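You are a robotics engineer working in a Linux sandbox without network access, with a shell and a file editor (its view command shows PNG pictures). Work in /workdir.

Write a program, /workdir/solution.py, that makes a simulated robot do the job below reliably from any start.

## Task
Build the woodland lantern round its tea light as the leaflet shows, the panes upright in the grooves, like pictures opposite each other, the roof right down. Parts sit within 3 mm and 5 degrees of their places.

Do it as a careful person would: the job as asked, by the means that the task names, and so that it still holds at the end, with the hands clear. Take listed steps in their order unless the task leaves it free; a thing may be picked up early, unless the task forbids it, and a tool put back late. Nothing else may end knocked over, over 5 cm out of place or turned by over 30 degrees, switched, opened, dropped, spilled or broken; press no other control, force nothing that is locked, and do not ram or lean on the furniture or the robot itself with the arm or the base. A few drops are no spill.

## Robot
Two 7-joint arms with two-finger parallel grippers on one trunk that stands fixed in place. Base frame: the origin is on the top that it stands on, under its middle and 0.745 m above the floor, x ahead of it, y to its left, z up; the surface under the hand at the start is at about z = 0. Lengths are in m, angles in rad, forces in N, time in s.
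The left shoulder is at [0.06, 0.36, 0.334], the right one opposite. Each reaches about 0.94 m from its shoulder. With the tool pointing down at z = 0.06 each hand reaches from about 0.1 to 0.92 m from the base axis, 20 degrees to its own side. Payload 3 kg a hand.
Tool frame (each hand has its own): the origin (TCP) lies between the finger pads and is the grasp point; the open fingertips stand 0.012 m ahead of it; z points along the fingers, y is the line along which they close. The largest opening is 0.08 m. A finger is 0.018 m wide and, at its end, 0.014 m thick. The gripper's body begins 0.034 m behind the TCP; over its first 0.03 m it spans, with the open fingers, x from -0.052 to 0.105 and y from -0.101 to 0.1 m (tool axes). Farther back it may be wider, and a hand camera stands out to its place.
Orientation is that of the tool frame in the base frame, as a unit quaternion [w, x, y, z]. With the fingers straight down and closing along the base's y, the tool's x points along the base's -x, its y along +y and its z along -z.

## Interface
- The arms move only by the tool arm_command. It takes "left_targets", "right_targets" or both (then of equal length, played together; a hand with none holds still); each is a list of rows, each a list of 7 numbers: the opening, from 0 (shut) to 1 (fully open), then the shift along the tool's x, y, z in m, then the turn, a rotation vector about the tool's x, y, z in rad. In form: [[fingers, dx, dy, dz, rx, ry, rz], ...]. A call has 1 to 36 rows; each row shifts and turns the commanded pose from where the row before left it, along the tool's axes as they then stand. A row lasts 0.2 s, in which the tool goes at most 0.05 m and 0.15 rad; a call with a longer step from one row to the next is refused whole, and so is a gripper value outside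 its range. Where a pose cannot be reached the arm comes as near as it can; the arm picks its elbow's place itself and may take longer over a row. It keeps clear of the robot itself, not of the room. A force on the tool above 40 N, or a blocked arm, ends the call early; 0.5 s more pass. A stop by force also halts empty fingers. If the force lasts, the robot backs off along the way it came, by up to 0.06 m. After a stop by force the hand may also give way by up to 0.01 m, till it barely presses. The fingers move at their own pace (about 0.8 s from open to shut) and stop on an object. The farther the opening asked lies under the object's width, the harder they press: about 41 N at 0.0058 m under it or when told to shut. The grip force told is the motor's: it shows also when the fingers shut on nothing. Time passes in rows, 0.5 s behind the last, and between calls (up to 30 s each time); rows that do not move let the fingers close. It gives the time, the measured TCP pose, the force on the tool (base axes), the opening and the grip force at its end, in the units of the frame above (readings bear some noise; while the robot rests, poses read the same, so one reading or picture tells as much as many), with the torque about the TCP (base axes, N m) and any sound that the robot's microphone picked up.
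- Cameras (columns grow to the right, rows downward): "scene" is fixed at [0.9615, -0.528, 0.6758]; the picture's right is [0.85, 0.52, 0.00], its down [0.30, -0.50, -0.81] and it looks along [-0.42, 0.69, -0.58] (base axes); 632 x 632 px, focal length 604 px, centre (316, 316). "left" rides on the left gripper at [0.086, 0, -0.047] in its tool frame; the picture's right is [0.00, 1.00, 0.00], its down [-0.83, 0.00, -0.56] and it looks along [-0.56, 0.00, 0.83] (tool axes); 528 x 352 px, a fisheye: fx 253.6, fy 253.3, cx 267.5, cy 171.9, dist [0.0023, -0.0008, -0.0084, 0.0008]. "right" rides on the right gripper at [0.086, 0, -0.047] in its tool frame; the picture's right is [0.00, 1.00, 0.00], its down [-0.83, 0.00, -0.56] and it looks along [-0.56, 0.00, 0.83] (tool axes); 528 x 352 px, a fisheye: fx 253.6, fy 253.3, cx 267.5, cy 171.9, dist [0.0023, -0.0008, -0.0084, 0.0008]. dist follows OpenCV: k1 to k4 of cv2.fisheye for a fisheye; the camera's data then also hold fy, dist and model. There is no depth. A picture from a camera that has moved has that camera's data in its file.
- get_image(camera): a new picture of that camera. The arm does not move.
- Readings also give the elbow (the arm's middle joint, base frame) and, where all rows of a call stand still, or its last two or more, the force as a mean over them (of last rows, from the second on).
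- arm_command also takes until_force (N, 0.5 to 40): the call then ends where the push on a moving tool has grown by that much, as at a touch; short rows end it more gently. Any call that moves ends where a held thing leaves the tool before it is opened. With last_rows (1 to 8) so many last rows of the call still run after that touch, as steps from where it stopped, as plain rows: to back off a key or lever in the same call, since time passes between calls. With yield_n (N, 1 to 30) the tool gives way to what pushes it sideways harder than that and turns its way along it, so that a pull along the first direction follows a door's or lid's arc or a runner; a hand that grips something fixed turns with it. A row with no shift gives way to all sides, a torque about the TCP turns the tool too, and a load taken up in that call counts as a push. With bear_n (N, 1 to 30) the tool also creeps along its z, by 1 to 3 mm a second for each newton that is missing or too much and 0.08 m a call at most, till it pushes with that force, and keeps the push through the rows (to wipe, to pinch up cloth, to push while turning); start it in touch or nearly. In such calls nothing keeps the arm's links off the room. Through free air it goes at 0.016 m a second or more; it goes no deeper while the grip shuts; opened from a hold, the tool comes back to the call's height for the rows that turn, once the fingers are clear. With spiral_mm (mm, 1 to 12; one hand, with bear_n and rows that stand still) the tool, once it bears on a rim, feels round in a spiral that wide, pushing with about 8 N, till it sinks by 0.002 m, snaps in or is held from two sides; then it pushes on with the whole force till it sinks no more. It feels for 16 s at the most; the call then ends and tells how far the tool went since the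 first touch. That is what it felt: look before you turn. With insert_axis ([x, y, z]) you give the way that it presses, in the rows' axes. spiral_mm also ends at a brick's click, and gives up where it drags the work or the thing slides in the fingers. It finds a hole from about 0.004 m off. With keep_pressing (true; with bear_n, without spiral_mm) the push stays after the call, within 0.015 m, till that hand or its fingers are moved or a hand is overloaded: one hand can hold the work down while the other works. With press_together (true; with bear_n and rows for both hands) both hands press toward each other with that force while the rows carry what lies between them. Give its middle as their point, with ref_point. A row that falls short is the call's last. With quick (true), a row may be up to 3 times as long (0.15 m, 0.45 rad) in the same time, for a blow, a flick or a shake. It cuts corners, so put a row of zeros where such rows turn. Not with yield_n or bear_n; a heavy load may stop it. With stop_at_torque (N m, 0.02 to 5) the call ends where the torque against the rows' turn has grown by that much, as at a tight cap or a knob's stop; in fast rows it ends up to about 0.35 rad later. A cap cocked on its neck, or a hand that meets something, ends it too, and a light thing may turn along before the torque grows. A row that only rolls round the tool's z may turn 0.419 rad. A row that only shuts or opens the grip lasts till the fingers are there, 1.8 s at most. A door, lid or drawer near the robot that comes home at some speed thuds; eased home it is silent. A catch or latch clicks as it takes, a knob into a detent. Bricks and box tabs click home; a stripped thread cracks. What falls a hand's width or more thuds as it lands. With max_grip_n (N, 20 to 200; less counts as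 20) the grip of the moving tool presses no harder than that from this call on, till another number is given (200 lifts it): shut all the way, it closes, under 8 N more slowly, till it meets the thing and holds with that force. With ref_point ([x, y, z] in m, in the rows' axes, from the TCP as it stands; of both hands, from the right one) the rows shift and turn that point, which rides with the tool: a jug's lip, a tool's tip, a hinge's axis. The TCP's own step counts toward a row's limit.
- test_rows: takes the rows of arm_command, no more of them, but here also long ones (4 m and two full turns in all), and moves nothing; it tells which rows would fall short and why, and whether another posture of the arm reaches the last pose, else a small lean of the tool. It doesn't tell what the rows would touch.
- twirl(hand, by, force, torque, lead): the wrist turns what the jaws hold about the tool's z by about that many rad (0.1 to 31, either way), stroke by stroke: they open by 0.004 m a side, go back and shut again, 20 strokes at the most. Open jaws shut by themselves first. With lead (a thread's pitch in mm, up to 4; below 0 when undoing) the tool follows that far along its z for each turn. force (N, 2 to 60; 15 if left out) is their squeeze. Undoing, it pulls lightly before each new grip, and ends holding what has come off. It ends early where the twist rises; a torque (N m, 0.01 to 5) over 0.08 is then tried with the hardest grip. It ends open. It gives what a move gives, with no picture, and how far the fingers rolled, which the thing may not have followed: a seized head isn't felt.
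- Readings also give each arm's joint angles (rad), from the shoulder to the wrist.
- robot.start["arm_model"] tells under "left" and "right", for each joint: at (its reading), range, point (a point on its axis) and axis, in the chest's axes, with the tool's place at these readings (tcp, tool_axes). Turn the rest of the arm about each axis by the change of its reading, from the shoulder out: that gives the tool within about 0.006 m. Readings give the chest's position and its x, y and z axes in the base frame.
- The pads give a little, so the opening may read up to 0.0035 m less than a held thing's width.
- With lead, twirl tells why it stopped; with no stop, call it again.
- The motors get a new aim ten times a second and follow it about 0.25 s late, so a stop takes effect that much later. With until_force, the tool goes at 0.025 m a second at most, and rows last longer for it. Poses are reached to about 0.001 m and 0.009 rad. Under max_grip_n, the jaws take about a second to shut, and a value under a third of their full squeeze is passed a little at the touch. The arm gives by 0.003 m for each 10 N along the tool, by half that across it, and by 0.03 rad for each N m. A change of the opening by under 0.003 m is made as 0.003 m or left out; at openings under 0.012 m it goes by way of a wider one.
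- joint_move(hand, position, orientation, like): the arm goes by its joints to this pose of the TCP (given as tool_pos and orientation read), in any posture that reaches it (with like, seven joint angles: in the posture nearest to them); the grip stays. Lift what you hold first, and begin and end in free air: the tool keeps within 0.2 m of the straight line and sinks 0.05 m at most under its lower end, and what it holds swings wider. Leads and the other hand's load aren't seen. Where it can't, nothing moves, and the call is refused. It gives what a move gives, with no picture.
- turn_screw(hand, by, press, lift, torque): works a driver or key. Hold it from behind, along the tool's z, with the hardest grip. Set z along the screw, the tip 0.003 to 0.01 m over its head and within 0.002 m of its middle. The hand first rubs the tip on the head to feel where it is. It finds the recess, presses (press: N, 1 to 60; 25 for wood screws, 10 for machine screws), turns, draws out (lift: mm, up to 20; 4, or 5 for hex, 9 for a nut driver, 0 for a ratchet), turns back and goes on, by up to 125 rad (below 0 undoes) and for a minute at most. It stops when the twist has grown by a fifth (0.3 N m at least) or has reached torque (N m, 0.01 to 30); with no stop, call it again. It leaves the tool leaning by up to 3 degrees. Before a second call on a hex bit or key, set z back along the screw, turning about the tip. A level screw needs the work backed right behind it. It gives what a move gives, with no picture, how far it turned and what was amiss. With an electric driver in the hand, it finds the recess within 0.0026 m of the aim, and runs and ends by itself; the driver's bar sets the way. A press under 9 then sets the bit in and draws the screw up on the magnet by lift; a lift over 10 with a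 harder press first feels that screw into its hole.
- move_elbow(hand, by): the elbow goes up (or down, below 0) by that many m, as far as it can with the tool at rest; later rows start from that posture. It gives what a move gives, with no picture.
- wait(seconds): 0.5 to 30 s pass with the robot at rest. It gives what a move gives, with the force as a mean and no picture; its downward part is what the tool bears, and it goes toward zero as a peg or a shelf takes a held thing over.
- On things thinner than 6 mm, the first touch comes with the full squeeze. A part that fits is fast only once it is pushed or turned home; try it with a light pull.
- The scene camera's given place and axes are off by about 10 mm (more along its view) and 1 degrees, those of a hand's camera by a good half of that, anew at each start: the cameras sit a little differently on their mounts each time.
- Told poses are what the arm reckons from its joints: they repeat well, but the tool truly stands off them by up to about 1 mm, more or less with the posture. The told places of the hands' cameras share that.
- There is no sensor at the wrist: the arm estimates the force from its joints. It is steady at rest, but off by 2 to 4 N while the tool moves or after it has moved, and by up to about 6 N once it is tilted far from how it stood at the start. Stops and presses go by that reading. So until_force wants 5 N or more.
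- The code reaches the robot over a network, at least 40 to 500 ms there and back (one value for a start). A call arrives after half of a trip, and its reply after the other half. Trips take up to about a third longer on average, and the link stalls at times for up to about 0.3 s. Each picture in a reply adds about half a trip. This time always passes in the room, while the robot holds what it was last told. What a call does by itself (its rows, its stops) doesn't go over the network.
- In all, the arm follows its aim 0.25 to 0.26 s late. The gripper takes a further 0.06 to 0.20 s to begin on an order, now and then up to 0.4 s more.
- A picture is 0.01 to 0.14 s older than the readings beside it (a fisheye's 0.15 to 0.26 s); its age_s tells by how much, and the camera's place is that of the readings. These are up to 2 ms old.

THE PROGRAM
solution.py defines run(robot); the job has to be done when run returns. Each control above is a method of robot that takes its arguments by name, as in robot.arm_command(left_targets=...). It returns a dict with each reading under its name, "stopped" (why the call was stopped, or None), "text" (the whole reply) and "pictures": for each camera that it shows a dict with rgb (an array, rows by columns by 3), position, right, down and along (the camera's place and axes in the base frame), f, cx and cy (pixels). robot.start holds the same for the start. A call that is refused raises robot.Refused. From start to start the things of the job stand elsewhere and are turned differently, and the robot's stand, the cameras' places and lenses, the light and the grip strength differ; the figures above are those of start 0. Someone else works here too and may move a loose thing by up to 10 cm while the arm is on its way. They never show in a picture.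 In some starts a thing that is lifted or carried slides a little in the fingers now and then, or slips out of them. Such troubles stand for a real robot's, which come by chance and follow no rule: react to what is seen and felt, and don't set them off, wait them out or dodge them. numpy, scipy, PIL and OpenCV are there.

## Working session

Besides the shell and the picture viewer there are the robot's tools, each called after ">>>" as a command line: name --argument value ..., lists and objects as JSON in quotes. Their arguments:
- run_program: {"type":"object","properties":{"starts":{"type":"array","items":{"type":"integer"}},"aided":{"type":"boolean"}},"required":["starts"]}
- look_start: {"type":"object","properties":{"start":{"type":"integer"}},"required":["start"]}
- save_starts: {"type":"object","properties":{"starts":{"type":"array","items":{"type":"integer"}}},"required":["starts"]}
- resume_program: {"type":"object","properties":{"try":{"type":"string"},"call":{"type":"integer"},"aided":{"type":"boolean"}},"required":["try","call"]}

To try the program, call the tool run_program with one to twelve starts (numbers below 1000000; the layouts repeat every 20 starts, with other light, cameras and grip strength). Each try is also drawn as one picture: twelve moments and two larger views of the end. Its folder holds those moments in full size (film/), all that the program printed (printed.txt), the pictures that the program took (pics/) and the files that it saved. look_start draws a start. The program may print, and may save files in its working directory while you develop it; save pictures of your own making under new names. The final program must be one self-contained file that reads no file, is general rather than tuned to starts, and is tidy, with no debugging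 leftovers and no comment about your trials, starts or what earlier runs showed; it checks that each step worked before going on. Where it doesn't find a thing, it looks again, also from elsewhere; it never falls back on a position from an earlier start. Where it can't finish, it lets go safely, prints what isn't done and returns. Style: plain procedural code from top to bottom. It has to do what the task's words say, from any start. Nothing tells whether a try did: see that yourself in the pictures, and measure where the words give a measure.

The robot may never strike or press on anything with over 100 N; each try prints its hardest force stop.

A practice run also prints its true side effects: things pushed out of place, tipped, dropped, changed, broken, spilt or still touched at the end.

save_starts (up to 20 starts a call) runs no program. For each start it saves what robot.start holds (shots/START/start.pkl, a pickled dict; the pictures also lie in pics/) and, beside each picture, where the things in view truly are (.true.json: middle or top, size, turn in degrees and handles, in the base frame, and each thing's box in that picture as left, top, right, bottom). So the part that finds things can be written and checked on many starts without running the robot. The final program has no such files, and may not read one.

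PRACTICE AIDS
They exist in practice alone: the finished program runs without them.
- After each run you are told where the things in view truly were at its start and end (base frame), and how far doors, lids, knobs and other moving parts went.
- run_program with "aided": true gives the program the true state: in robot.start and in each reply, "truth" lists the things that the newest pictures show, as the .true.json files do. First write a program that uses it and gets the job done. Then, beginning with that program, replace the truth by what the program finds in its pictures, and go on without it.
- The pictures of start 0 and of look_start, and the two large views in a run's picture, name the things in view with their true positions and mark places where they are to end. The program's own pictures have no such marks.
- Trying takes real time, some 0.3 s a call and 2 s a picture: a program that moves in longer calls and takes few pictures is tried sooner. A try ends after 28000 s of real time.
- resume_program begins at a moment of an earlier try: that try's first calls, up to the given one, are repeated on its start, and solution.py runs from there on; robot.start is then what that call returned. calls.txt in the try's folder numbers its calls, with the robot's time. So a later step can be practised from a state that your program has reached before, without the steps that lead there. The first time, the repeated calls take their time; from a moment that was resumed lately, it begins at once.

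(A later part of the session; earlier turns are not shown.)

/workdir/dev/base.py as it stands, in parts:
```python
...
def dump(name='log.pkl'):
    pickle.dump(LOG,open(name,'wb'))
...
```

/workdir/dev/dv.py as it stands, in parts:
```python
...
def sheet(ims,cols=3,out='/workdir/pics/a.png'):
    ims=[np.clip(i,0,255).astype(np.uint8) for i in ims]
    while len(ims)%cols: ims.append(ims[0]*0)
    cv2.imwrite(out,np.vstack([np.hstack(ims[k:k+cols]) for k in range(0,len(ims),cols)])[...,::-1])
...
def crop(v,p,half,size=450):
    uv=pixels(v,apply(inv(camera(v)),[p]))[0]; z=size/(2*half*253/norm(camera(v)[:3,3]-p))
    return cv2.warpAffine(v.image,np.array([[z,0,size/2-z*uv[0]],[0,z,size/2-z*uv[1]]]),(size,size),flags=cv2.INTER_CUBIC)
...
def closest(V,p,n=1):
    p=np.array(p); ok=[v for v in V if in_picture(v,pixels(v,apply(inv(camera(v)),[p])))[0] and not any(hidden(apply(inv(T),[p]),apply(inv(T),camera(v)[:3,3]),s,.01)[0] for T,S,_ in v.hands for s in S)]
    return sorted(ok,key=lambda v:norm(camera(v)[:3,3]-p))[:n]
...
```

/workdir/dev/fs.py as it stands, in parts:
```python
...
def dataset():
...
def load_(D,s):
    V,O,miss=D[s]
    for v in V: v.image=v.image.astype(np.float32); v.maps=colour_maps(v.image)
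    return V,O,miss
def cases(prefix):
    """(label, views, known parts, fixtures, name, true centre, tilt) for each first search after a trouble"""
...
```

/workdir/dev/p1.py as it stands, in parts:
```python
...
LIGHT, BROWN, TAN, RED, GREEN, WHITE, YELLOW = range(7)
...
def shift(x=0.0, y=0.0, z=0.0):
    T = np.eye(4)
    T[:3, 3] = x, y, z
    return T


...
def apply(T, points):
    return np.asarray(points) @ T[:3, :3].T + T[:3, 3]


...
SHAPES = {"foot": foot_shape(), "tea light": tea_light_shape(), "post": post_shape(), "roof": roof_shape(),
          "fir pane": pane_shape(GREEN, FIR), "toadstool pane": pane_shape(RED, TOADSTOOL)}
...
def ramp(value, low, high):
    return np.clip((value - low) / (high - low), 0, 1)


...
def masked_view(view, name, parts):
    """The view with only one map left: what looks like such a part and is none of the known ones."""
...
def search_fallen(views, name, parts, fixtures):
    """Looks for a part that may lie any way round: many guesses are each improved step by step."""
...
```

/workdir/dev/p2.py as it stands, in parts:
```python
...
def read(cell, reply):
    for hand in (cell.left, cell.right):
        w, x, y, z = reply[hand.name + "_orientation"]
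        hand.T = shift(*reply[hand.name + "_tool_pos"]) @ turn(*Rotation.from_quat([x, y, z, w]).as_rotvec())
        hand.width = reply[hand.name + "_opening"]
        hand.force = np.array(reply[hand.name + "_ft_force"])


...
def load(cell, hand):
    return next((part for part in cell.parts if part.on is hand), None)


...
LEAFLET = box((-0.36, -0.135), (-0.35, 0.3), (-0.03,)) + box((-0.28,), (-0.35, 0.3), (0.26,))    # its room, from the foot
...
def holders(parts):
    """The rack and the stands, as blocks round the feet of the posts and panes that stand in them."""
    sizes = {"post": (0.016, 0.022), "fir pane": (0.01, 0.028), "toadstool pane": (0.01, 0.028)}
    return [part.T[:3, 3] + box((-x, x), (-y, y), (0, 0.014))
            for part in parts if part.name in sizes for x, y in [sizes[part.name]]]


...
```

```bash
cd /workdir && sed -n 420,730p dev/p2.py
```

```text
    note("  pass", gap(taking, part.T @ way.T, giving), bearing(giver, tool)[3:], bearing(taker, tool @ part.T @ way.T)[3:])
    travel(cell, taker, backed(tool @ part.T @ way.T, 0.13), way.opening)
    travel(cell, giver, tool)
    check_hold(giver, part)
    move_freely(cell, taker, [backed(world(part) @ way.T, 0.07)])
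    views = [look(cell, giver), look(cell, taker)]
    follow_slide(cell, views, part, part.T, FALLEN)
    note("  seen", [round(support([v], part, cell.parts), 2) for v in views], gap(taking, part.T @ way.T, giving), draw=(views, [part], cell.parts))
    if gap(taking, part.T @ way.T, giving) < 0.002:
        raise Trouble("there is no room for the other hand on it")
    move_freely(cell, taker, [backed(world(part) @ way.T, 0.05)])
    given = part.grip
    take(cell, taker, part, way)
    let_go(cell, giver, given, 0.06)
    part.rest = level(shift(*spot))
    return taker


def put_back(cell, hand, part):
    """Sets a held part down where it came from."""
    travel(cell, hand, raised(part.rest @ inv(part.T), 0.03))
    lower(cell, hand, 0.033, 8)


def drag(cell, hand, part):
    """Draws a lying part to a roomier place with the fingertips; tells whether there was a way to."""
    model, around = SHAPES[part.name], surroundings(cell, part, -0.02)
    body, closed = bulk(placed(part.T, part.name)), hand_bulk(0)
    tall, middle = around.points[around.points[:, 2] > 0.04], apply(part.T, model.middle)

    def roominess(way):
        return min(norm(tall[:, :2] - (middle + way)[:2], axis=1).min(), 0.13) + min(gap(body, shift(*way), around), 0.03)

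    def tightest(moving, T, way):
        return min(gap(moving, shift(*way * share) @ T, around) for share in np.linspace(0, 1, 7))

    ways = [length * turn(z=k * np.pi / 8)[:3, 0] for k in range(16) for length in (0.03, 0.06, 0.09, 0.12)]
    ways = [way for way in ways if (abs(middle + way - cell.middle - (0.035, 0, 0))[:2] < (0.125, 0.33)).all()
            and roominess(way) > roominess(0 * way) + 0.01
            and tightest(body, np.eye(4), way) > min(gap(body, np.eye(4), around), 0) - 0.002]
    touches = apply(part.T, model.middle + 0.7 * (model.points[:12] - model.middle)) + (0, 0, model.corners[:, 1].max())
    tools = [backed(tool_pose(touch, k * np.pi / 8, pitch), FINGERTIP)
             for touch in touches for k in range(16) for pitch in (-0.4, 0, 0.4)]
    tools = [T for T in tools if tightest(closed, T, np.array([0, 0, 0.03])) > 0.004]
    tools.sort(key=lambda T: norm(T[:2, 3] - middle[:2]) / 0.01 + awkwardness(hand, T))
    note("  drag", len(ways), len(tools))
    if body.points[:, 2].max() > 0.065:
        return False
    for way in sorted(ways, key=lambda way: 0.1 * norm(way) - roominess(way))[:12]:
        for tool in tools[:60]:
            if tightest(closed, tool, way) > 0.004:
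                travel(cell, hand, raised(tool, 0.03), 0)
                move(cell, hand, [raised(tool, 0.012)])
                lower(cell, hand, 0.025, 6)
                stopped = move(cell, hand, [shift(*way) @ hand.aim], pace=0.008, bear_n=6)
                note("  dragged", way * 1e3, stopped, hand.force, offset(hand.aim, hand.T) * 1e3)
                hand.aim = hand.T
                return True
    return False


def take_out(cell, part):
    """Takes a part that is in the way out of the lantern again, back to where it came from."""
    home, hand = part.rest, hand_for(cell, part.rest[:3, 3])
    part.T, part.on, part.loose = world(part), None, STANDING
    way = choose_grip(cell, hand, part)
    if way is GRIPS[part.name][0]:
        pick(cell, hand, part, way)
        part.rest = min(ways_round(part, home), key=lambda T: awkwardness(hand, T @ way.T))


def hand_for(cell, point):
    return cell.left if point[1] > cell.foot.T[1, 3] else cell.right


def make_room(cell, hand, part):
    for each in (cell.left, cell.right):
        stand_by(cell, each, resting_pose(cell, each))
    built = [other for other in cell.parts if other.name == part.name and other.on is cell.foot]
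    if not drag(cell, hand, part) and built:
        cell.current = min(built, key=lambda other: distance(apply(world(other), (0, 0, 0.03)), bulk(placed(part.T, part.name)).solids))
        take_out(cell, cell.current)


# ---------------------------------------------------------------- building


# top: height of the face to press on; straddle: the jaws' opening for that;
# lead: how far above its seat it meets the lantern; slack: how near its line it has to be there
PANE = Record(top=0.082, straddle=0, lead=0.086, slack=0.0006)
FITTING = {"tea light": Record(top=0.019, straddle=0.018, lead=0.007, slack=0.0008),
           "post": Record(top=0.1, straddle=0, lead=0.014, slack=0.0006),
           "roof": Record(top=0.054, straddle=0, lead=0.007, slack=0.001),
           "fir pane": PANE, "toadstool pane": PANE}

# the leaflet's steps, with each part's seat in the foot's frame
STEPS = ([("tea light", shift(z=0.013))]
         + [("post", shift(x, y, 0.006)) for x in (-0.04, 0.04) for y in (-0.04, 0.04)]
         + [("fir pane", shift(x, 0, 0.02) @ turn(z=QUARTER)) for x in (-0.04, 0.04)]
         + [("toadstool pane", shift(0, y, 0.02)) for y in (-0.04, 0.04)]
         + [("roof", shift(z=0.099))])


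def gauge(cell, hand, part):
    """Measures the foot, its posts and the part with both cameras, in the working arm's reckoning."""
    foot, watcher = cell.foot, partner(cell, hand)
    own, side = views = [look(cell, hand), look(cell, watcher)]
    posts = [post for post in cell.parts if post.name == "post" and post.on is foot and post is not part]
    free = [(foot, level(foot.T), spread(3, 3, 0.7, 2, 2, 20)), (side, side.told, spread(1.5, 1.5, 1.5, 3, 3, 3))]
    free += [(post, post.seat, spread(0.4, 0.4, 0.2, 15, 15, 20)) for post in posts]
    fit(views, [foot] + posts, cell.parts, free, (5, 4, 3))
    if support(views, foot, cell.parts) < 0.5:
        note("  foot lost", draw=(views, [foot, part] + posts, cell.parts))
        raise Trouble("the foot is not where it was")
    loose = spread(2, 0.7, 3, 6, 40, 6) if part.on is hand else spread(0.4, 0.4, 0.4, 8, 8, 15)
    if part.on is hand:
        follow_slide(cell, views, part, inv(part.grip.T), loose)
    fit(views, [foot, part] + posts, cell.parts, free + [(part, part.T, loose)], (2, 1.5, 1.5))
    shares = [support([view], p, cell.parts) for p in (foot, part) for view in views]
    note("  gauge", np.round(shares, 2), "seat", offset(foot.T @ part.seat, world(part)) * 1e3,
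         *(["hand", offset(inv(part.grip.T), part.T) * 1e3] if part.on is hand else []),
         draw=(views, [foot, part] + posts, cell.parts))
    return np.mean([support([view], part, cell.parts) for view in views])


def gauge_held(cell, hand, part):
    check_hold(hand, part)
    if gauge(cell, hand, part) < 0.45:
        raise Trouble("it is not seen in the hand")


def mouth(cell, part):
    """Where the part has to be when it meets the lantern; panes and roof go by the posts' tops."""
    T = raised(level(cell.foot.T) @ part.seat, FITTING[part.name].lead + cell.foot.T[2, 3] - BOARD)
    tops = [apply(inv(T) @ world(post), (0, 0, 0.1)) for post in cell.parts
            if post.name == "post" and post.on is cell.foot and part.seat[2, 3] > 0.015]
    tops = np.array([top[:2] for top in tops if norm(top[:2]) < 0.07])
    if len(tops):
        square = np.round(tops / 0.04) * 0.04
        twist = (square[:, 0] * tops[:, 1] - square[:, 1] * tops[:, 0]).sum() / (square ** 2).sum()
        T = T @ shift(*tops.mean(axis=0)) @ turn(z=twist)
    return T


def entry(cell, part):
    """How far the part's lower corners are off their line, and how far the last of them is in."""
    corners = SHAPES[part.name].corners
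    corners = corners[corners[:, 2] == 0]
    errors = apply(inv(mouth(cell, part)) @ world(part), corners) - corners
    sideways = abs(errors.mean(axis=0))[:2] if part.name == "tea light" else abs(errors[:, :2]).max(axis=0)
    if part.name.endswith("pane"):
        sideways[0] /= 2        # its cut corners guide it along its width
    return sideways.max(), -errors[:, 2].max()


def line_up(cell, hand, part):
    """Brings the part just over its mouth, looking and correcting till it is on its line.

    The arm sticks in tiny moves, so each correction comes down anew from above.
    """
    for attempt in range(5):
        goal = raised(mouth(cell, part), 0.004) @ inv(part.T)
        if attempt:
            goal = goal @ inv(hand.T) @ hand.aim
        move(cell, hand, [raised(goal, 0.008), raised(goal, 0.008), goal], until_force=8)
        gauge_held(cell, hand, part)
        note("  line", np.array(entry(cell, part)) * 1e3)
        if entry(cell, part)[0] < FITTING[part.name].slack:
            return


def height_over_seat(cell, part):
    return offset(cell.foot.T @ part.seat, world(part))[2]


def enter(cell, hand, part):
    """Tries the first few millimetres, and tells whether the part really went in."""
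    lower(cell, hand, height_over_seat(cell, part) - FITTING[part.name].lead + 0.007, 8)
    gauge_held(cell, hand, part)
    sideways, depth = entry(cell, part)
    note("  enter", sideways * 1e3, depth * 1e3)
    return depth > 0.003 and sideways < 0.003


def set_in(cell, hand, part, seat):
    part.seat = min(ways_round(part, seat), key=lambda T: awkwardness(hand, cell.foot.T @ T @ part.grip.T))
    travel(cell, hand, raised(mouth(cell, part), 0.028) @ inv(part.T))
    for _ in range(5):
        gauge_held(cell, hand, part)
        line_up(cell, hand, part)
        if enter(cell, hand, part):
            break
        move(cell, hand, [raised(hand.aim, 0.014)], pace=0.01)
    else:
        raise Trouble("it does not go in")
    for force in (8, 12, 16, 20):
        lower(cell, hand, height_over_seat(cell, part) + 0.002, force)
        if height_over_seat(cell, part) < 0.002:
            break
    part.T, part.on = part.seat, cell.foot
    let_go(cell, hand, part.grip, 0.04)


def press_home(cell, hand, part):
    """Presses on the part with the fingertips; where they come to rest shows whether it is right down."""
    how = FITTING[part.name]
    touch = cell.foot.T @ part.seat @ shift(z=how.top + FINGERTIP) @ turn(y=np.pi)
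    move(cell, hand, [hand.aim], how.straddle)
    move(cell, hand, [raised(touch, 0.022)])
    for force in (7, 14, 20):
        met = lower(cell, hand, hand.aim[2, 3] - touch[2, 3] + 0.007, force) or hand.force[2] > 6
        proud = hand.T[2, 3] - touch[2, 3]
        if proud < 0.0015:
            break
    note("  press", met and True, round(proud * 1e3, 1))
    move_freely(cell, hand, [raised(touch, 0.04)], pace=0.02)
    if not met or not -0.003 < proud < 0.002:
        raise Trouble("it is not right down")


def check_seated(cell, hand, part):
    """Looks at the part from across the lantern."""
    aside = -1.25 * part.seat[:3, 3] if part.name.endswith("pane") else part.seat[:3, 3]
    goal = hand.aim.copy()
    goal[:2, 3] = apply(cell.foot.T, aside)[:2]
    travel(cell, hand, raised(goal, 0.01), 0.06)
    if gauge(cell, hand, part) < 0.35:
        raise Trouble("it is not seen in its place")


def fetch(cell, name):
    """Picks up the nearest part of this name that can be gripped; tells which hand holds it in the end."""
    def place(part):
        return apply(part.T, SHAPES[name].middle)[:2] - cell.foot.T[:2, 3]

    spare = sorted((part for part in cell.parts if part.name == name and part.on is None), key=lambda p: norm(place(p)))
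    for part in spare:
        hand = hand_for(cell, apply(part.T, SHAPES[name].middle))
        note(name, hand.name)
        cell.current, other, way = part, partner(cell, hand), choose_grip(cell, hand, part)
        if way:
            apart = part.loose is STANDING and abs(place(part)[1]) > 0.1
            stand_by(cell, other, watching_pose(cell, other) if apart else resting_pose(cell, other))
            pick(cell, hand, part, way)
            return hand if way is GRIPS[name][0] else hand_over(cell, hand, part)
        if part is spare[-1] or norm(place(part)) < 0.09:
            make_room(cell, hand, part)
            raise Trouble("there is no room to grip it")
    raise Trouble("it was not found")


def build_in(cell, name, seat):
    hand = fetch(cell, name)
    part, watcher = load(cell, hand), partner(cell, hand)
    stand_by(cell, watcher, watching_pose(cell, watcher))
    set_in(cell, hand, part, seat)
    press_home(cell, hand, part)
    check_seated(cell, hand, part)


def clear_hands(cell):
    """Sets down what is still held, opens both hands and draws them back; the part in work counts as lost."""
    part, cell.current = cell.current, None
    for hand in sorted((cell.left, cell.right), key=lambda hand: load(cell, hand) is not None):
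        if load(cell, hand) and hand.width > part.grip.width - 0.0025:
            put_back(cell, hand, part)
        if load(cell, hand):
            forget(cell, part)
        move(cell, hand, [hand.aim], min(0.08, hand.width + 0.014))
        move(cell, hand, [backed(hand.aim, 0.03)], pace=0.02)
        travel(cell, hand, resting_pose(cell, hand), 0.08)
    forget(cell, part)


def steps_left(cell):
    filled = [part.seat[:3, 3] for part in cell.parts if part.on is cell.foot]
    return [(name, seat) for name, seat in STEPS if all(norm(seat[:3, 3] - place) > 0.001 for place in filled)]


def build(cell):
    """Works through the leaflet; after a setback it looks round again, each time from somewhere else."""
    nudges = 3 * [(0, 0, 0), (0.1, -0.04, 0.01), (0, -0.12, 0.04), (0, 0, 0)]
    while steps_left(cell):
        name, seat = steps_left(cell)[0]
        cell.current = None
        try:
            build_in(cell, name, seat)
        except Trouble as trouble:
            note("TROUBLE", trouble)
            if not nudges:
                raise Trouble(f"the {name}: {trouble}")
            clear_hands(cell)
            survey(cell, nudges.pop(0))


def run(robot):
    left, right = (Record(name=name, side=side, on=None, opening=0.08, gain=np.ones(3), mount=Record(T=MOUNT, on=None))
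                   for name, side in (("left", 1), ("right", -1)))
    cell = Record(robot=robot, left=left, right=right, middle=np.array([0.5, 0, BOARD]), current=None)
    read(cell, robot.start)
    left.aim, right.aim = left.T, right.T
    find_foot(cell)
    stand_by(cell, right, resting_pose(cell, right))
    take_stock(cell, calibrate(cell, left) + calibrate(cell, right), 0)
    cell.fixtures += holders(cell.parts)
    build(cell)
    for hand in (left, right):
        stand_by(cell, hand, resting_pose(cell, hand))
    note("done")
```

```bash
cd /workdir && for f in tail.py exp1.py mk.sh fs.py t6.py st.py dv.py endv.py; do echo "#### $f"; cat dev/$f; done; nproc; ls runs 2>/dev/null | tail; ls
```

```text
#### tail.py


# ---- development wrapper
import pickle as _pickle, sys as _sys, traceback as _tb, time as _time
_run = run
DRAWN = {}; DROP = []
def note(*a, draw=None):
    print('%3d' % len(_REC.log), *[np.array2string(x, precision=2 if abs(x).max() <= 1 else 1, suppress_small=True, max_line_width=200).replace('  ', ' ').replace('  ', ' ').replace('[ ', '[') if isinstance(x, np.ndarray) else x for x in a], flush=True)
    if draw:
        views, targets, parts = draw
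        idx = {id(p): i for i, p in enumerate(parts)}
        DRAWN[len(_REC.log)] = ([(v.index, v.T, v.mount.T) for v in views], [(t.name, world(t)) for t in targets], [(p.name, world(p)) for p in parts if not any(p is t for t in targets)])
_look = look
def look(cell, hand):
    v = _look(cell, hand); v.index = len(_REC.log) - 1; return v
class _Rec:
    def __init__(s, r): s.r = r; s.log = [('start', {}, r.start)]; s.start = r.start; s.Refused = r.Refused
    def __getattr__(s, k):
        def f(**kw):
            if k == 'arm_command' and DROP:
                frac, width = DROP.pop(); key = [a for a in kw if a.endswith('_targets')][0]; rows = [list(r) for r in kw[key]]
                n = int(frac * len(rows)); rows = rows[:n + 3]
                for r in rows[n:]: r[0] = min(1, (width + 0.008) / 0.08)
                s.r.arm_command(**{key: rows + [[rows[-1][0]] + [0] * 6] * 2})
                out = dict(s.r.arm_command(**{key: [[0] * 7]})); out['stopped'] = 'injected drop'
                s.log.append((k, kw, out)); note('NOTE injected drop', n, len(kw[key])); return out
            out = getattr(s.r, k)(**kw); s.log.append((k, kw, out)); return out
        return f
def run(robot):
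    rec = _Rec(robot); old = _sys.stdout; _sys.stdout = open('log.txt', 'w'); globals()['_REC'] = rec; t = _time.process_time()
    try: _run(rec)
    except Exception: _tb.print_exc(file=_sys.stdout)
    finally:
        _pickle.dump(DRAWN, open('drawn.pkl', 'wb')); _pickle.dump(rec.log, open('log.pkl', 'wb')); _sys.stdout.close(); _sys.stdout = old
        print(''.join(open('log.txt').readlines()[-2:])[-300:], 'calls', len(rec.log), 'cpu', round(_time.process_time() - t))
#### exp1.py

PLAN = globals().get('PLAN', {'post': 1, 'pane': 1, 'roof': 0.3, 'tea light': 0.3})
_set_in = set_in
_state = {}
def set_in(cell, hand, part, seat):
    if 'rng' not in _state:
        rng = _state['rng'] = np.random.default_rng(int(abs(cell.robot.start['left_tool_pos'][0]) * 1e6) + int(cell.robot.start['pictures']['left']['rgb'].sum()))
        _state['at'] = {k: (rng.integers(4) if k in ('post', 'pane') else 0) if rng.random() < p else -1 for k, p in PLAN.items()}; _state['n'] = {}
    kind = 'pane' if part.name.endswith('pane') else part.name
    n = _state['n'][kind] = _state['n'].get(kind, -1) + 1
    if n == _state['at'][kind]: DROP.append((_state['rng'].random() * 0.9, part.grip.width))
    _set_in(cell, hand, part, seat)
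#### mk.sh
cd /workdir; cat dev/p1.py dev/p2.py > dev/core.py; cat dev/core.py dev/tail.py > solution.py; python3 -c "exec(open('solution.py').read())"
#### fs.py
exec(open('/workdir/dev/dv.py').read())
import os
NAMES={'electric tea light':'tea light','grooved post':'post','fir pane':'fir pane','toadstool pane':'toadstool pane','lantern roof':'roof'}
def dataset():
    if os.path.exists('/workdir/dev/fallen.pkl'): return pickle.load(open('/workdir/dev/fallen.pkl','rb'))
    D={}
    for s in [40,41,43,44,45,46,47,48,49,50,51]:
        X,V,O,tr=final(f'014_start{s}')
        O=[o for o in O if any(norm(apply(o.T,SHAPES[o.name].middle)-t['centre'])<.006 for t in tr)]
        miss=[(NAMES[t['name']],np.array(t['centre']),t['tilt']) for t in tr if t['name'] in NAMES and not any(norm(apply(o.T,SHAPES[o.name].middle)-t['centre'])<.006 for o in O)]
        for v in V: v.maps=None; v.truth=None; v.image=v.image.astype(np.float16)
        D[s]=(V,O,miss)
    pickle.dump(D,open('/workdir/dev/fallen.pkl','wb')); return D
def load_(D,s):
    V,O,miss=D[s]
    for v in V: v.image=v.image.astype(np.float32); v.maps=colour_maps(v.image)
    return V,O,miss
def cases(prefix):
    """(label, views, known parts, fixtures, name, true centre, tilt) for each first search after a trouble"""
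    for d in sorted(glob.glob(f'/workdir/runs/{prefix}*')):
        run=d.split('/')[-1]; X=Rerun(run); mounts={}; seen=set()
        for a,(views,_,_) in X.D.items():
            for i,t,m in views: mounts[X.R.log[i][1]['camera']]=m
        t0=X.R.start['truth']; F=np.array([t['centre'] for t in t0 if 'foot' in t['name']][0])*(1,1,0)+(0,0,BOARD)
        first=[Record(name=NAMES[t['name']],T=shift(*t['centre'][:2],BOARD)) for t in t0 if t['name'] in NAMES]
        for l in open(d+'/log.txt'):
            if ' fallen ' not in l: continue
            a=int(l.split()[0]); _,T,O=X.D[a]; O=[Record(name=n,T=t,on=None) for n,t in O]; V=[]
            for i in [i for i in range(a) if X.R.log[i][0]=='get_image'][-8:]:
                v=X.viewat(i); v.mount=Record(T=mounts[X.R.log[i][1]['camera']],on=None); V.append(v)
            tr={tuple(np.round(t['centre'],2)):t for v in V for t in v.truth if NAMES.get(t['name'])==T[0][0] and not any(norm(apply(o.T,SHAPES[o.name].middle)-t['centre'])<.006 for o in O)}
            for k,t in tr.items():
                if (k,len(O)) in seen: continue
                seen.add((k,len(O))); yield f'{run}:{a}',V,O,[F+LEAFLET]+holders(first),T[0][0],np.array(t['centre']),t['tilt']
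#### t6.py
exec(open('/workdir/dev/fs.py').read())
def note(*a,**k): pass
def err(p,c): return f'{p.share:.2f}/{norm(apply(p.T,SHAPES[p.name].middle)-c)*1e3:.0f}'
for lab,V,O,fx,name,c,tilt in cases(sys.argv[1]):
    print(lab,name,tilt,*[err(search_fallen(V,name,O,fx),c) for k in range(3)])
D=dataset()
for s in D:
    V,O,miss=load_(D,s); out=[]
    F=O[0].T[:3,3]; fx=[F+LEAFLET]+holders([Record(name='post',T=shift(*F+(-.08,.146+.046*k,0))) for k in range(4)]+[Record(name='fir pane',T=shift(*F+(x,y,0))) for x in (-.075,.02) for y in (-.165,-.27)])
    for name,c,tilt in miss:
        t=time.time(); out.append(f'{name[:4]} {tilt}: '+' '.join(err(search_fallen(V,name,O,fx),c) for k in range(1+(name=='post'))))
    print(s,' | '.join(out),round(time.time()-t,1))
#### st.py
import sys,re,glob,numpy as np
for d in sorted(glob.glob(f'/workdir/runs/{sys.argv[1]}*')):
    L=open(d+'/log.txt').read().splitlines(); out=[]; cur=''; odd=False
    for l in L:
        m=re.match(r'\s*\d+ (tea light|post|fir pane|toadstool pane|roof) (left|right)',l)
        if m: cur=m.group(1)
        if re.search('TROUBLE|lost|fallen|stopped|off aim|  pass|  seen|  feel|Error|Trouble',l) or re.search('choose [1-9]',l): out.append(cur[:4]+':'+re.sub(r'\s+',' ',l.strip())[:110])
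        m=re.search(r'slide\? (-?\d+) (\d+)/(\d+) (\d+)/(\d+)',l)
        if m and int(m.group(1))>=20 and int(m.group(4))/int(m.group(5))>=.55: out.append(cur[:4]+':'+l.strip())
    P=[float(l.split()[-1]) for l in L if ' press ' in l] or [0]
    print(d.split('/')[-1],'DONE' if L[-1].endswith('done') else 'FAILED','lines',sum(' line ' in l for l in L),'enters',sum(' enter ' in l for l in L),'press',min(P),max(P))
    if len(sys.argv)<3 or not L[-1].endswith('done'):
        for o in out: print('  ',o)
#### dv.py
import sys,pickle,cv2,numpy as np,time,glob
np.set_printoptions(precision=3,suppress=True,linewidth=200)
exec(open('/workdir/dev/p1.py').read()+open('/workdir/dev/p2.py').read())
class Replay:
    class Refused(Exception): pass
    def __init__(s,run): s.log=pickle.load(open(f'/workdir/runs/{run}/log.pkl','rb')); s.start=s.log[0][2]; s.i=0
    def __getattr__(s,k):
        def f(**kw):
            s.i+=1
            if s.i>=len(s.log) or s.log[s.i][0]!=k: raise EOFError(f'diverged at {s.i}')
            return s.log[s.i][2]
        return f
def newcell(robot):
    left, right = (Record(name=name, side=side, on=None, opening=0.08, gain=np.ones(3), mount=Record(T=MOUNT, on=None)) for name, side in (("left", 1), ("right", -1)))
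    cell = Record(robot=robot, left=left, right=right, foot=None, parts=[]); read(cell,robot.start); return cell
def allviews(run):
    R=Replay(run); cell=newcell(R); out=[]
    for i,(k,kw,r) in enumerate(R.log[1:],1):
        if k=='get_image' and kw['camera']!='scene':
            R.i=i-1; v=look(cell,getattr(cell,kw['camera'])); v.h=kw['camera']; v.i=i; v.truth=r.get('truth'); out.append(v)
        elif 'clock' in r: read(cell,r)
    return cell,out
def overlay(v,targets,parts,Z=3,reach=2,pad=12,size=None):
    im=cv2.resize(np.clip(v.image,0,255).astype(np.uint8),None,fx=Z,fy=Z,interpolation=cv2.INTER_CUBIC); U=[]
    for t in targets:
        P,m,g,c=edge_misses(v,t,parts,reach)
        if not len(P): continue
        uv=pixels(v,apply(inv(camera(v)),P)); U.append(uv)
        for a,mm,cc in zip(uv,m,c):
            cv2.circle(im,tuple(np.round((a+.5)*Z-.5).astype(int)),max(1,Z//3),(0,0,255) if cc<.1 else (0,255,0) if abs(mm)<.6 else (255,255,0) if abs(mm)<1.2 else (255,0,255),-1)
    if size:
        U=np.concatenate(U) if U else np.array([[0,0],[528,352]]); lo,hi=U.min(0)-pad,U.max(0)+pad; c=(lo+hi)/2; s=min(size[0]/(hi-lo)[0],size[1]/(hi-lo)[1])/Z
        M=np.array([[s,0,size[0]/2-s*Z*c[0]],[0,s,size[1]/2-s*Z*c[1]]]); im=cv2.warpAffine(im,M,size,flags=cv2.INTER_AREA if s<1 else cv2.INTER_LINEAR)
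    return im
def sheet(ims,cols=3,out='/workdir/pics/a.png'):
    ims=[np.clip(i,0,255).astype(np.uint8) for i in ims]
    while len(ims)%cols: ims.append(ims[0]*0)
    cv2.imwrite(out,np.vstack([np.hstack(ims[k:k+cols]) for k in range(0,len(ims),cols)])[...,::-1])
def mkpart(name,x,y,z=BOARD,yaw=0): return Record(name=name,T=shift(x,y,z)@turn(z=yaw),on=None)
class Rerun:
    def __init__(s,run): s.D=pickle.load(open(f'/workdir/runs/{run}/drawn.pkl','rb')); s.R=Replay(run)
    def cellat(s,i):
        cell=newcell(s.R); read(cell,[r for k,kw,r in s.R.log[:i] if 'clock' in r][-1]); return cell
    def viewat(s,i):
        cell=s.cellat(i); s.R.i=i-1; hand=getattr(cell,s.R.log[i][1]['camera'])
        v=look(cell,hand); v.truth=s.R.log[i][2].get('truth'); v.index=i; return v
    def get(s,a):
        views,targets,others=s.D[a]; V=[]
        for i,t,m in views:
            v=s.viewat(i); v.T=t; v.mount=Record(T=m,on=None); V.append(v)
        return V,[Record(name=n,T=t,on=None) for n,t in targets],[Record(name=n,T=t,on=None) for n,t in others]
def crop(v,p,half,size=450):
    uv=pixels(v,apply(inv(camera(v)),[p]))[0]; z=size/(2*half*253/norm(camera(v)[:3,3]-p))
    return cv2.warpAffine(v.image,np.array([[z,0,size/2-z*uv[0]],[0,z,size/2-z*uv[1]]]),(size,size),flags=cv2.INTER_CUBIC)
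def final(s):
    X=Rerun(s); a=max(X.D); V,T,O=X.get(a); tr={}
    for v in V:
        for t in v.truth: tr[(t['name'],tuple(np.round(t['centre'],2)))]=t
    return X,V,O,list(tr.values())
def closest(V,p,n=1):
    p=np.array(p); ok=[v for v in V if in_picture(v,pixels(v,apply(inv(camera(v)),[p])))[0] and not any(hidden(apply(inv(T),[p]),apply(inv(T),camera(v)[:3,3]),s,.01)[0] for T,S,_ in v.hands for s in S)]
    return sorted(ok,key=lambda v:norm(camera(v)[:3,3]-p))[:n]
def firstviews(X,V):
    """the earliest views from the same poses"""
    out=[]
    for v in V:
        cam=X.R.log[v.index][1]['camera']; best=None
        for i,(k,kw,r) in enumerate(X.R.log[:70]):
            if k=='get_image' and kw['camera']==cam:
                d=norm(offset(getattr(X.cellat(i),cam).T,v.told))
                if best is None or d<best[0]: best=(d,i)
        w=X.viewat(best[1]); w.mount=v.mount; w.d=best[0]; out.append(w)
    return out
#### endv.py
exec(open('/workdir/dev/dv.py').read())
ims=[]
for run in sys.argv[1:]:
    X=Rerun(run); L=open(f'/workdir/runs/{run}/log.txt').read().splitlines()
    a=[int(l.split()[0]) for l in L if ' fallen ' in l][-1]; V,T,O=X.get(a)
    c=apply(T[0].T,SHAPES[T[0].name].middle)
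    ims+=[crop(v,c,.12,300) for v in V[:3]]
sheet(ims,6)
2
014_start47
014_start48
014_start49
014_start50
014_start51
015_start0
016_start60
016_start61
016_start62
016_start63
dev
pics
runs
shots
solution.py
start0
```

```bash
cd /workdir && cat > dev/t7.py <<'EOF'
exec(open('/workdir/dev/fs.py').read())
def note(*a,**k): pass
C=[]
for lab,V,O,fx,name,c,tilt in cases('016'):
    if name=='post': C.append((lab,V,O,fx,name,c,tilt))
D=dataset()
for s in D:
    V,O,miss=load_(D,s)
    F=O[0].T[:3,3]; fx=[F+LEAFLET]+holders([Record(name='post',T=shift(*F+(-.08,.146+.046*k,0))) for k in range(4)]+[Record(name='fir pane',T=shift(*F+(x,y,0))) for x in (-.075,.02) for y in (-.165,-.27)])
    for name,c,tilt in miss:
        if name=='post': C.append((str(s),V,O,fx,name,c,tilt))
for x in C:
    print(x[0],x[5]-x[2][0].T[:3,3],x[6],len(x[1]))
    for v in x[1]: v.truth=None
pickle.dump(C,open('dev/posts.pkl','wb'))
ims=[]
for lab,V,O,fx,name,c,tilt in C:
    for v in closest(V,c,2): ims.append(crop(v,c,.09,250))
sheet(ims,6)
EOF
python3 dev/t7.py; ls -la dev/posts.pkl
```

```text
016_start60:117 [-0.023 -0.028  0.027] 90 8
016_start61:145 [-0.024  0.004  0.04 ] 96 8
016_start63:145 [-0.007  0.182  0.008] 90 8
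40 [-0.016  0.156  0.05 ] 0 8
41 [-0.079  0.089  0.008] 90 8
43 [-0.114  0.034  0.008] 90 8
44 [-0.069  0.093  0.049] 0 8
45 [-0.046  0.209  0.018] 80 8
46 [-0.115  0.053  0.008] 90 8
47 [-0.073  0.167  0.064] 0 8
48 [-0.091 -0.042  0.008] 90 8
49 [-0.013  0.095  0.008] 90 8
50 [-0.079 -0.069  0.008] 90 8
51 [ 0.117 -0.041  0.008] 90 8
-rw-r--r-- 1 agent agent 833039082 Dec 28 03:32 dev/posts.pkl
```

View /workdir/pics/a.png

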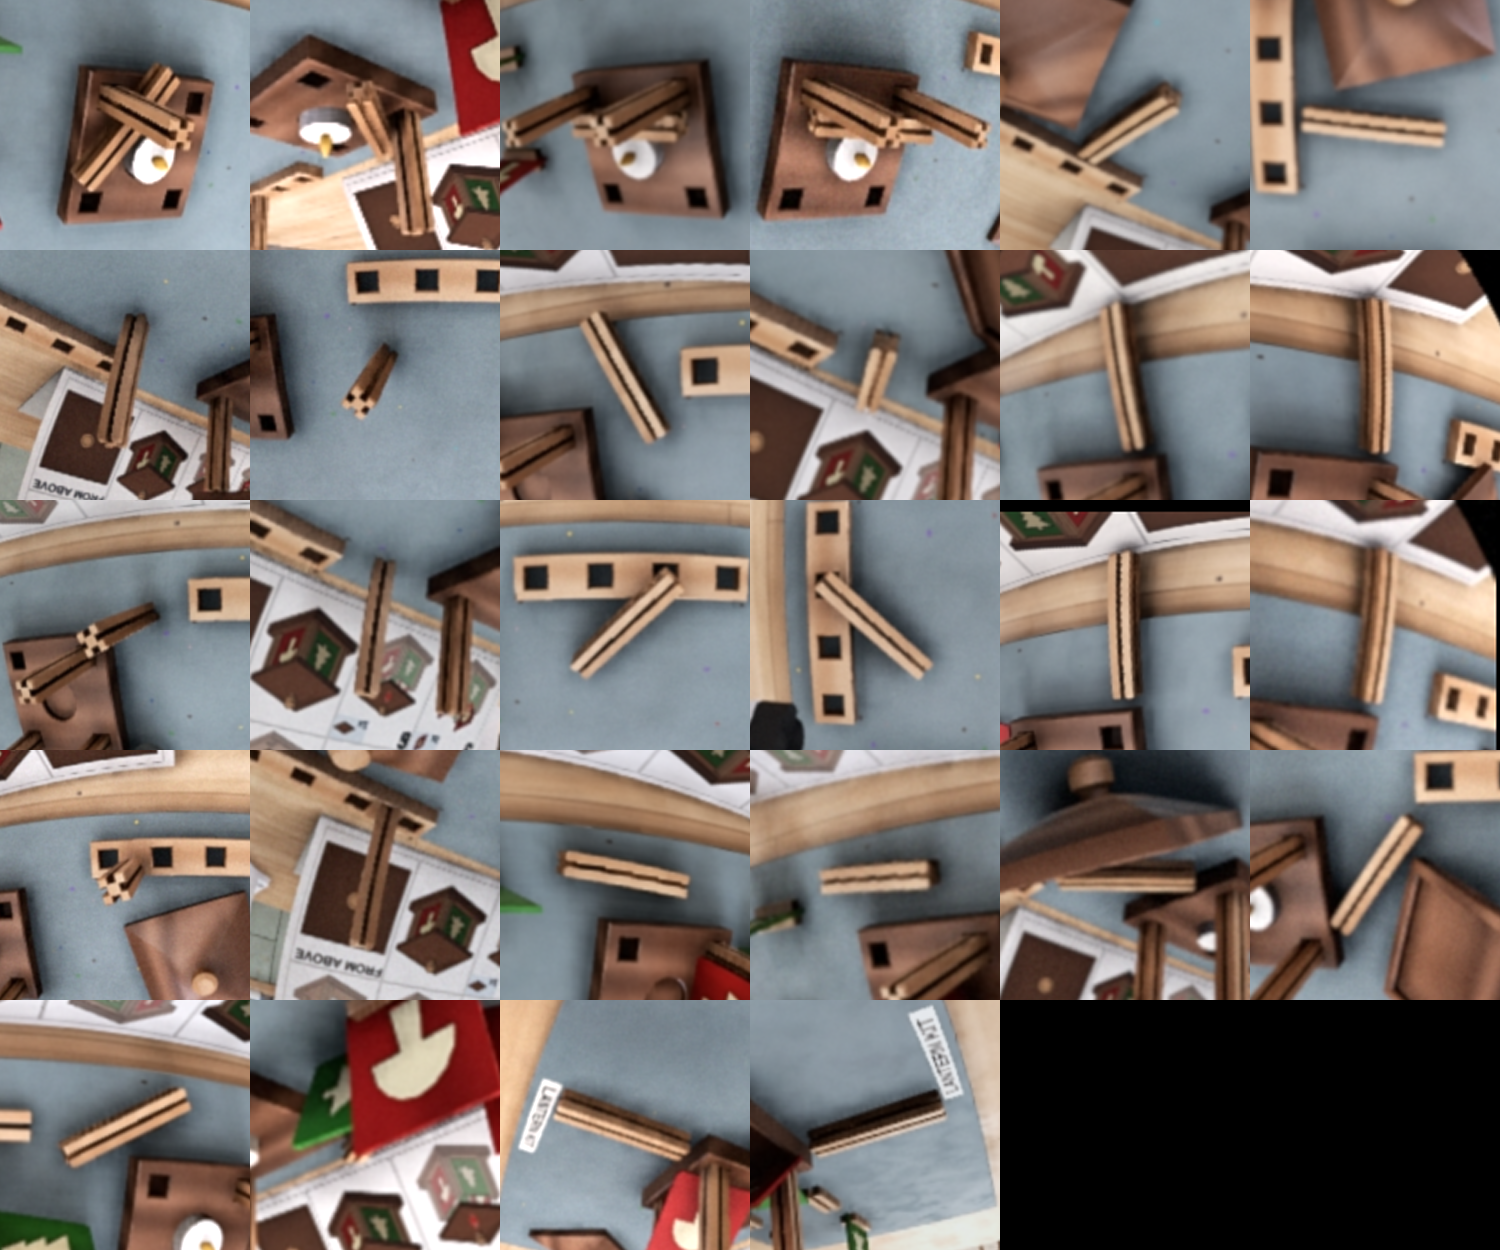

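```bash
cd /workdir && cat > dev/t8.py <<'EOF'
exec(open('/workdir/dev/fs.py').read())
C=pickle.load(open('dev/posts.pkl','rb'))
ims=[]
for k in (0,1,2,7,11):
    lab,V,O,fx,name,c,tilt=C[k]
    M=[masked_view(v,'post',O) for v in V]
    p=search_fallen(V,name,O,fx); print(lab,p.share,apply(p.T,SHAPES[name].middle)-O[0].T[:3,3],p.T[:3,2])
    if k==0:
        for v,m in zip(V,M):
            im=v.image.copy(); im[...,1]=np.clip(im[...,1]*(1-m.maps[TAN])+255*m.maps[TAN],0,255); ims.append(im)
sheet(ims,3)
EOF
python3 dev/t8.py
```

```text
016_start60:117 0.23711340206185566 [-0.077 -0.278  0.036] [-0.029  0.952  0.305]
016_start61:145 0.19682539682539682 [ 0.015 -0.181  0.045] [-0.044  0.224  0.974]
016_start63:145 0.3756906077348066 [-0.074 -0.294  0.015] [-0.05   0.979 -0.197]
45 0.23595505617977527 [-0.081 -0.245  0.049] [ 0.1    0.098 -0.99 ]
49 0.31088082901554404 [0.076 0.131 0.051] [0.634 0.721 0.279]
```

View /workdir/pics/a.png

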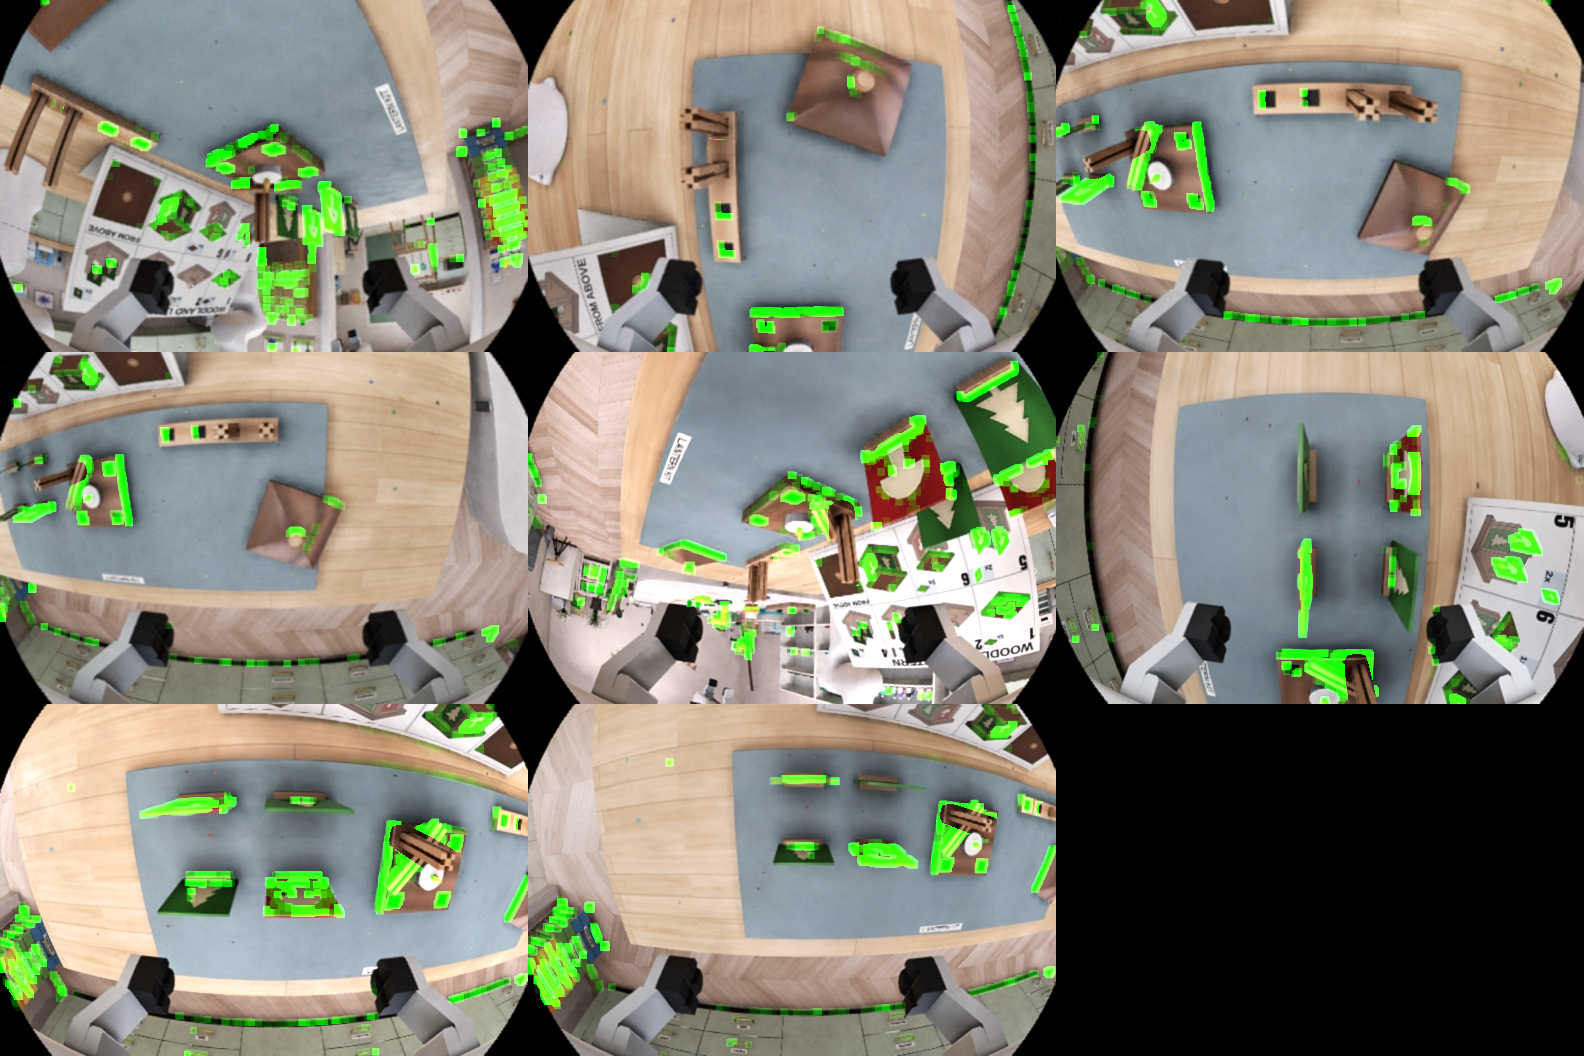

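```bash
cd /workdir && cat > dev/t8.py <<'EOF'
exec(open('/workdir/dev/fs.py').read())
C=pickle.load(open('dev/posts.pkl','rb'))
def groove_map(image):
    patch = np.ones((5, 5), np.uint8)
    r, g, b = np.log(cv2.morphologyEx(image, cv2.MORPH_CLOSE, patch) + 8).transpose(2, 0, 1)
    warm,sunny=r-g,g-b
    dark = g - np.log(image[...,1]+8)
    own=np.log(image[...,0]+8)-np.log(image[...,1]+8)
    m=ramp(dark,.15,.35)*ramp(warm,.1,.2)*ramp(warm,.7,.55)*ramp(sunny-.5*warm,0,.1)*ramp(own,.8,.6)*ramp(own,0,.1)
    return cv2.dilate(m,patch)
ims=[]
for k,js in ((0,(2,4,5,6)),(1,(2,6)),(11,(0,2)),(7,(1,2)),(13,(2,6))):
    lab,V,O,fx,name,c,tilt=C[k]
    for j in js:
        v=V[j]; m=groove_map(v.image)
        im=v.image.copy(); im[...,1]=np.clip(im[...,1]*(1-m)+255*m,0,255); ims.append(im)
sheet(ims,3)
EOF
python3 dev/t8.py
```

```text
(no output)
```

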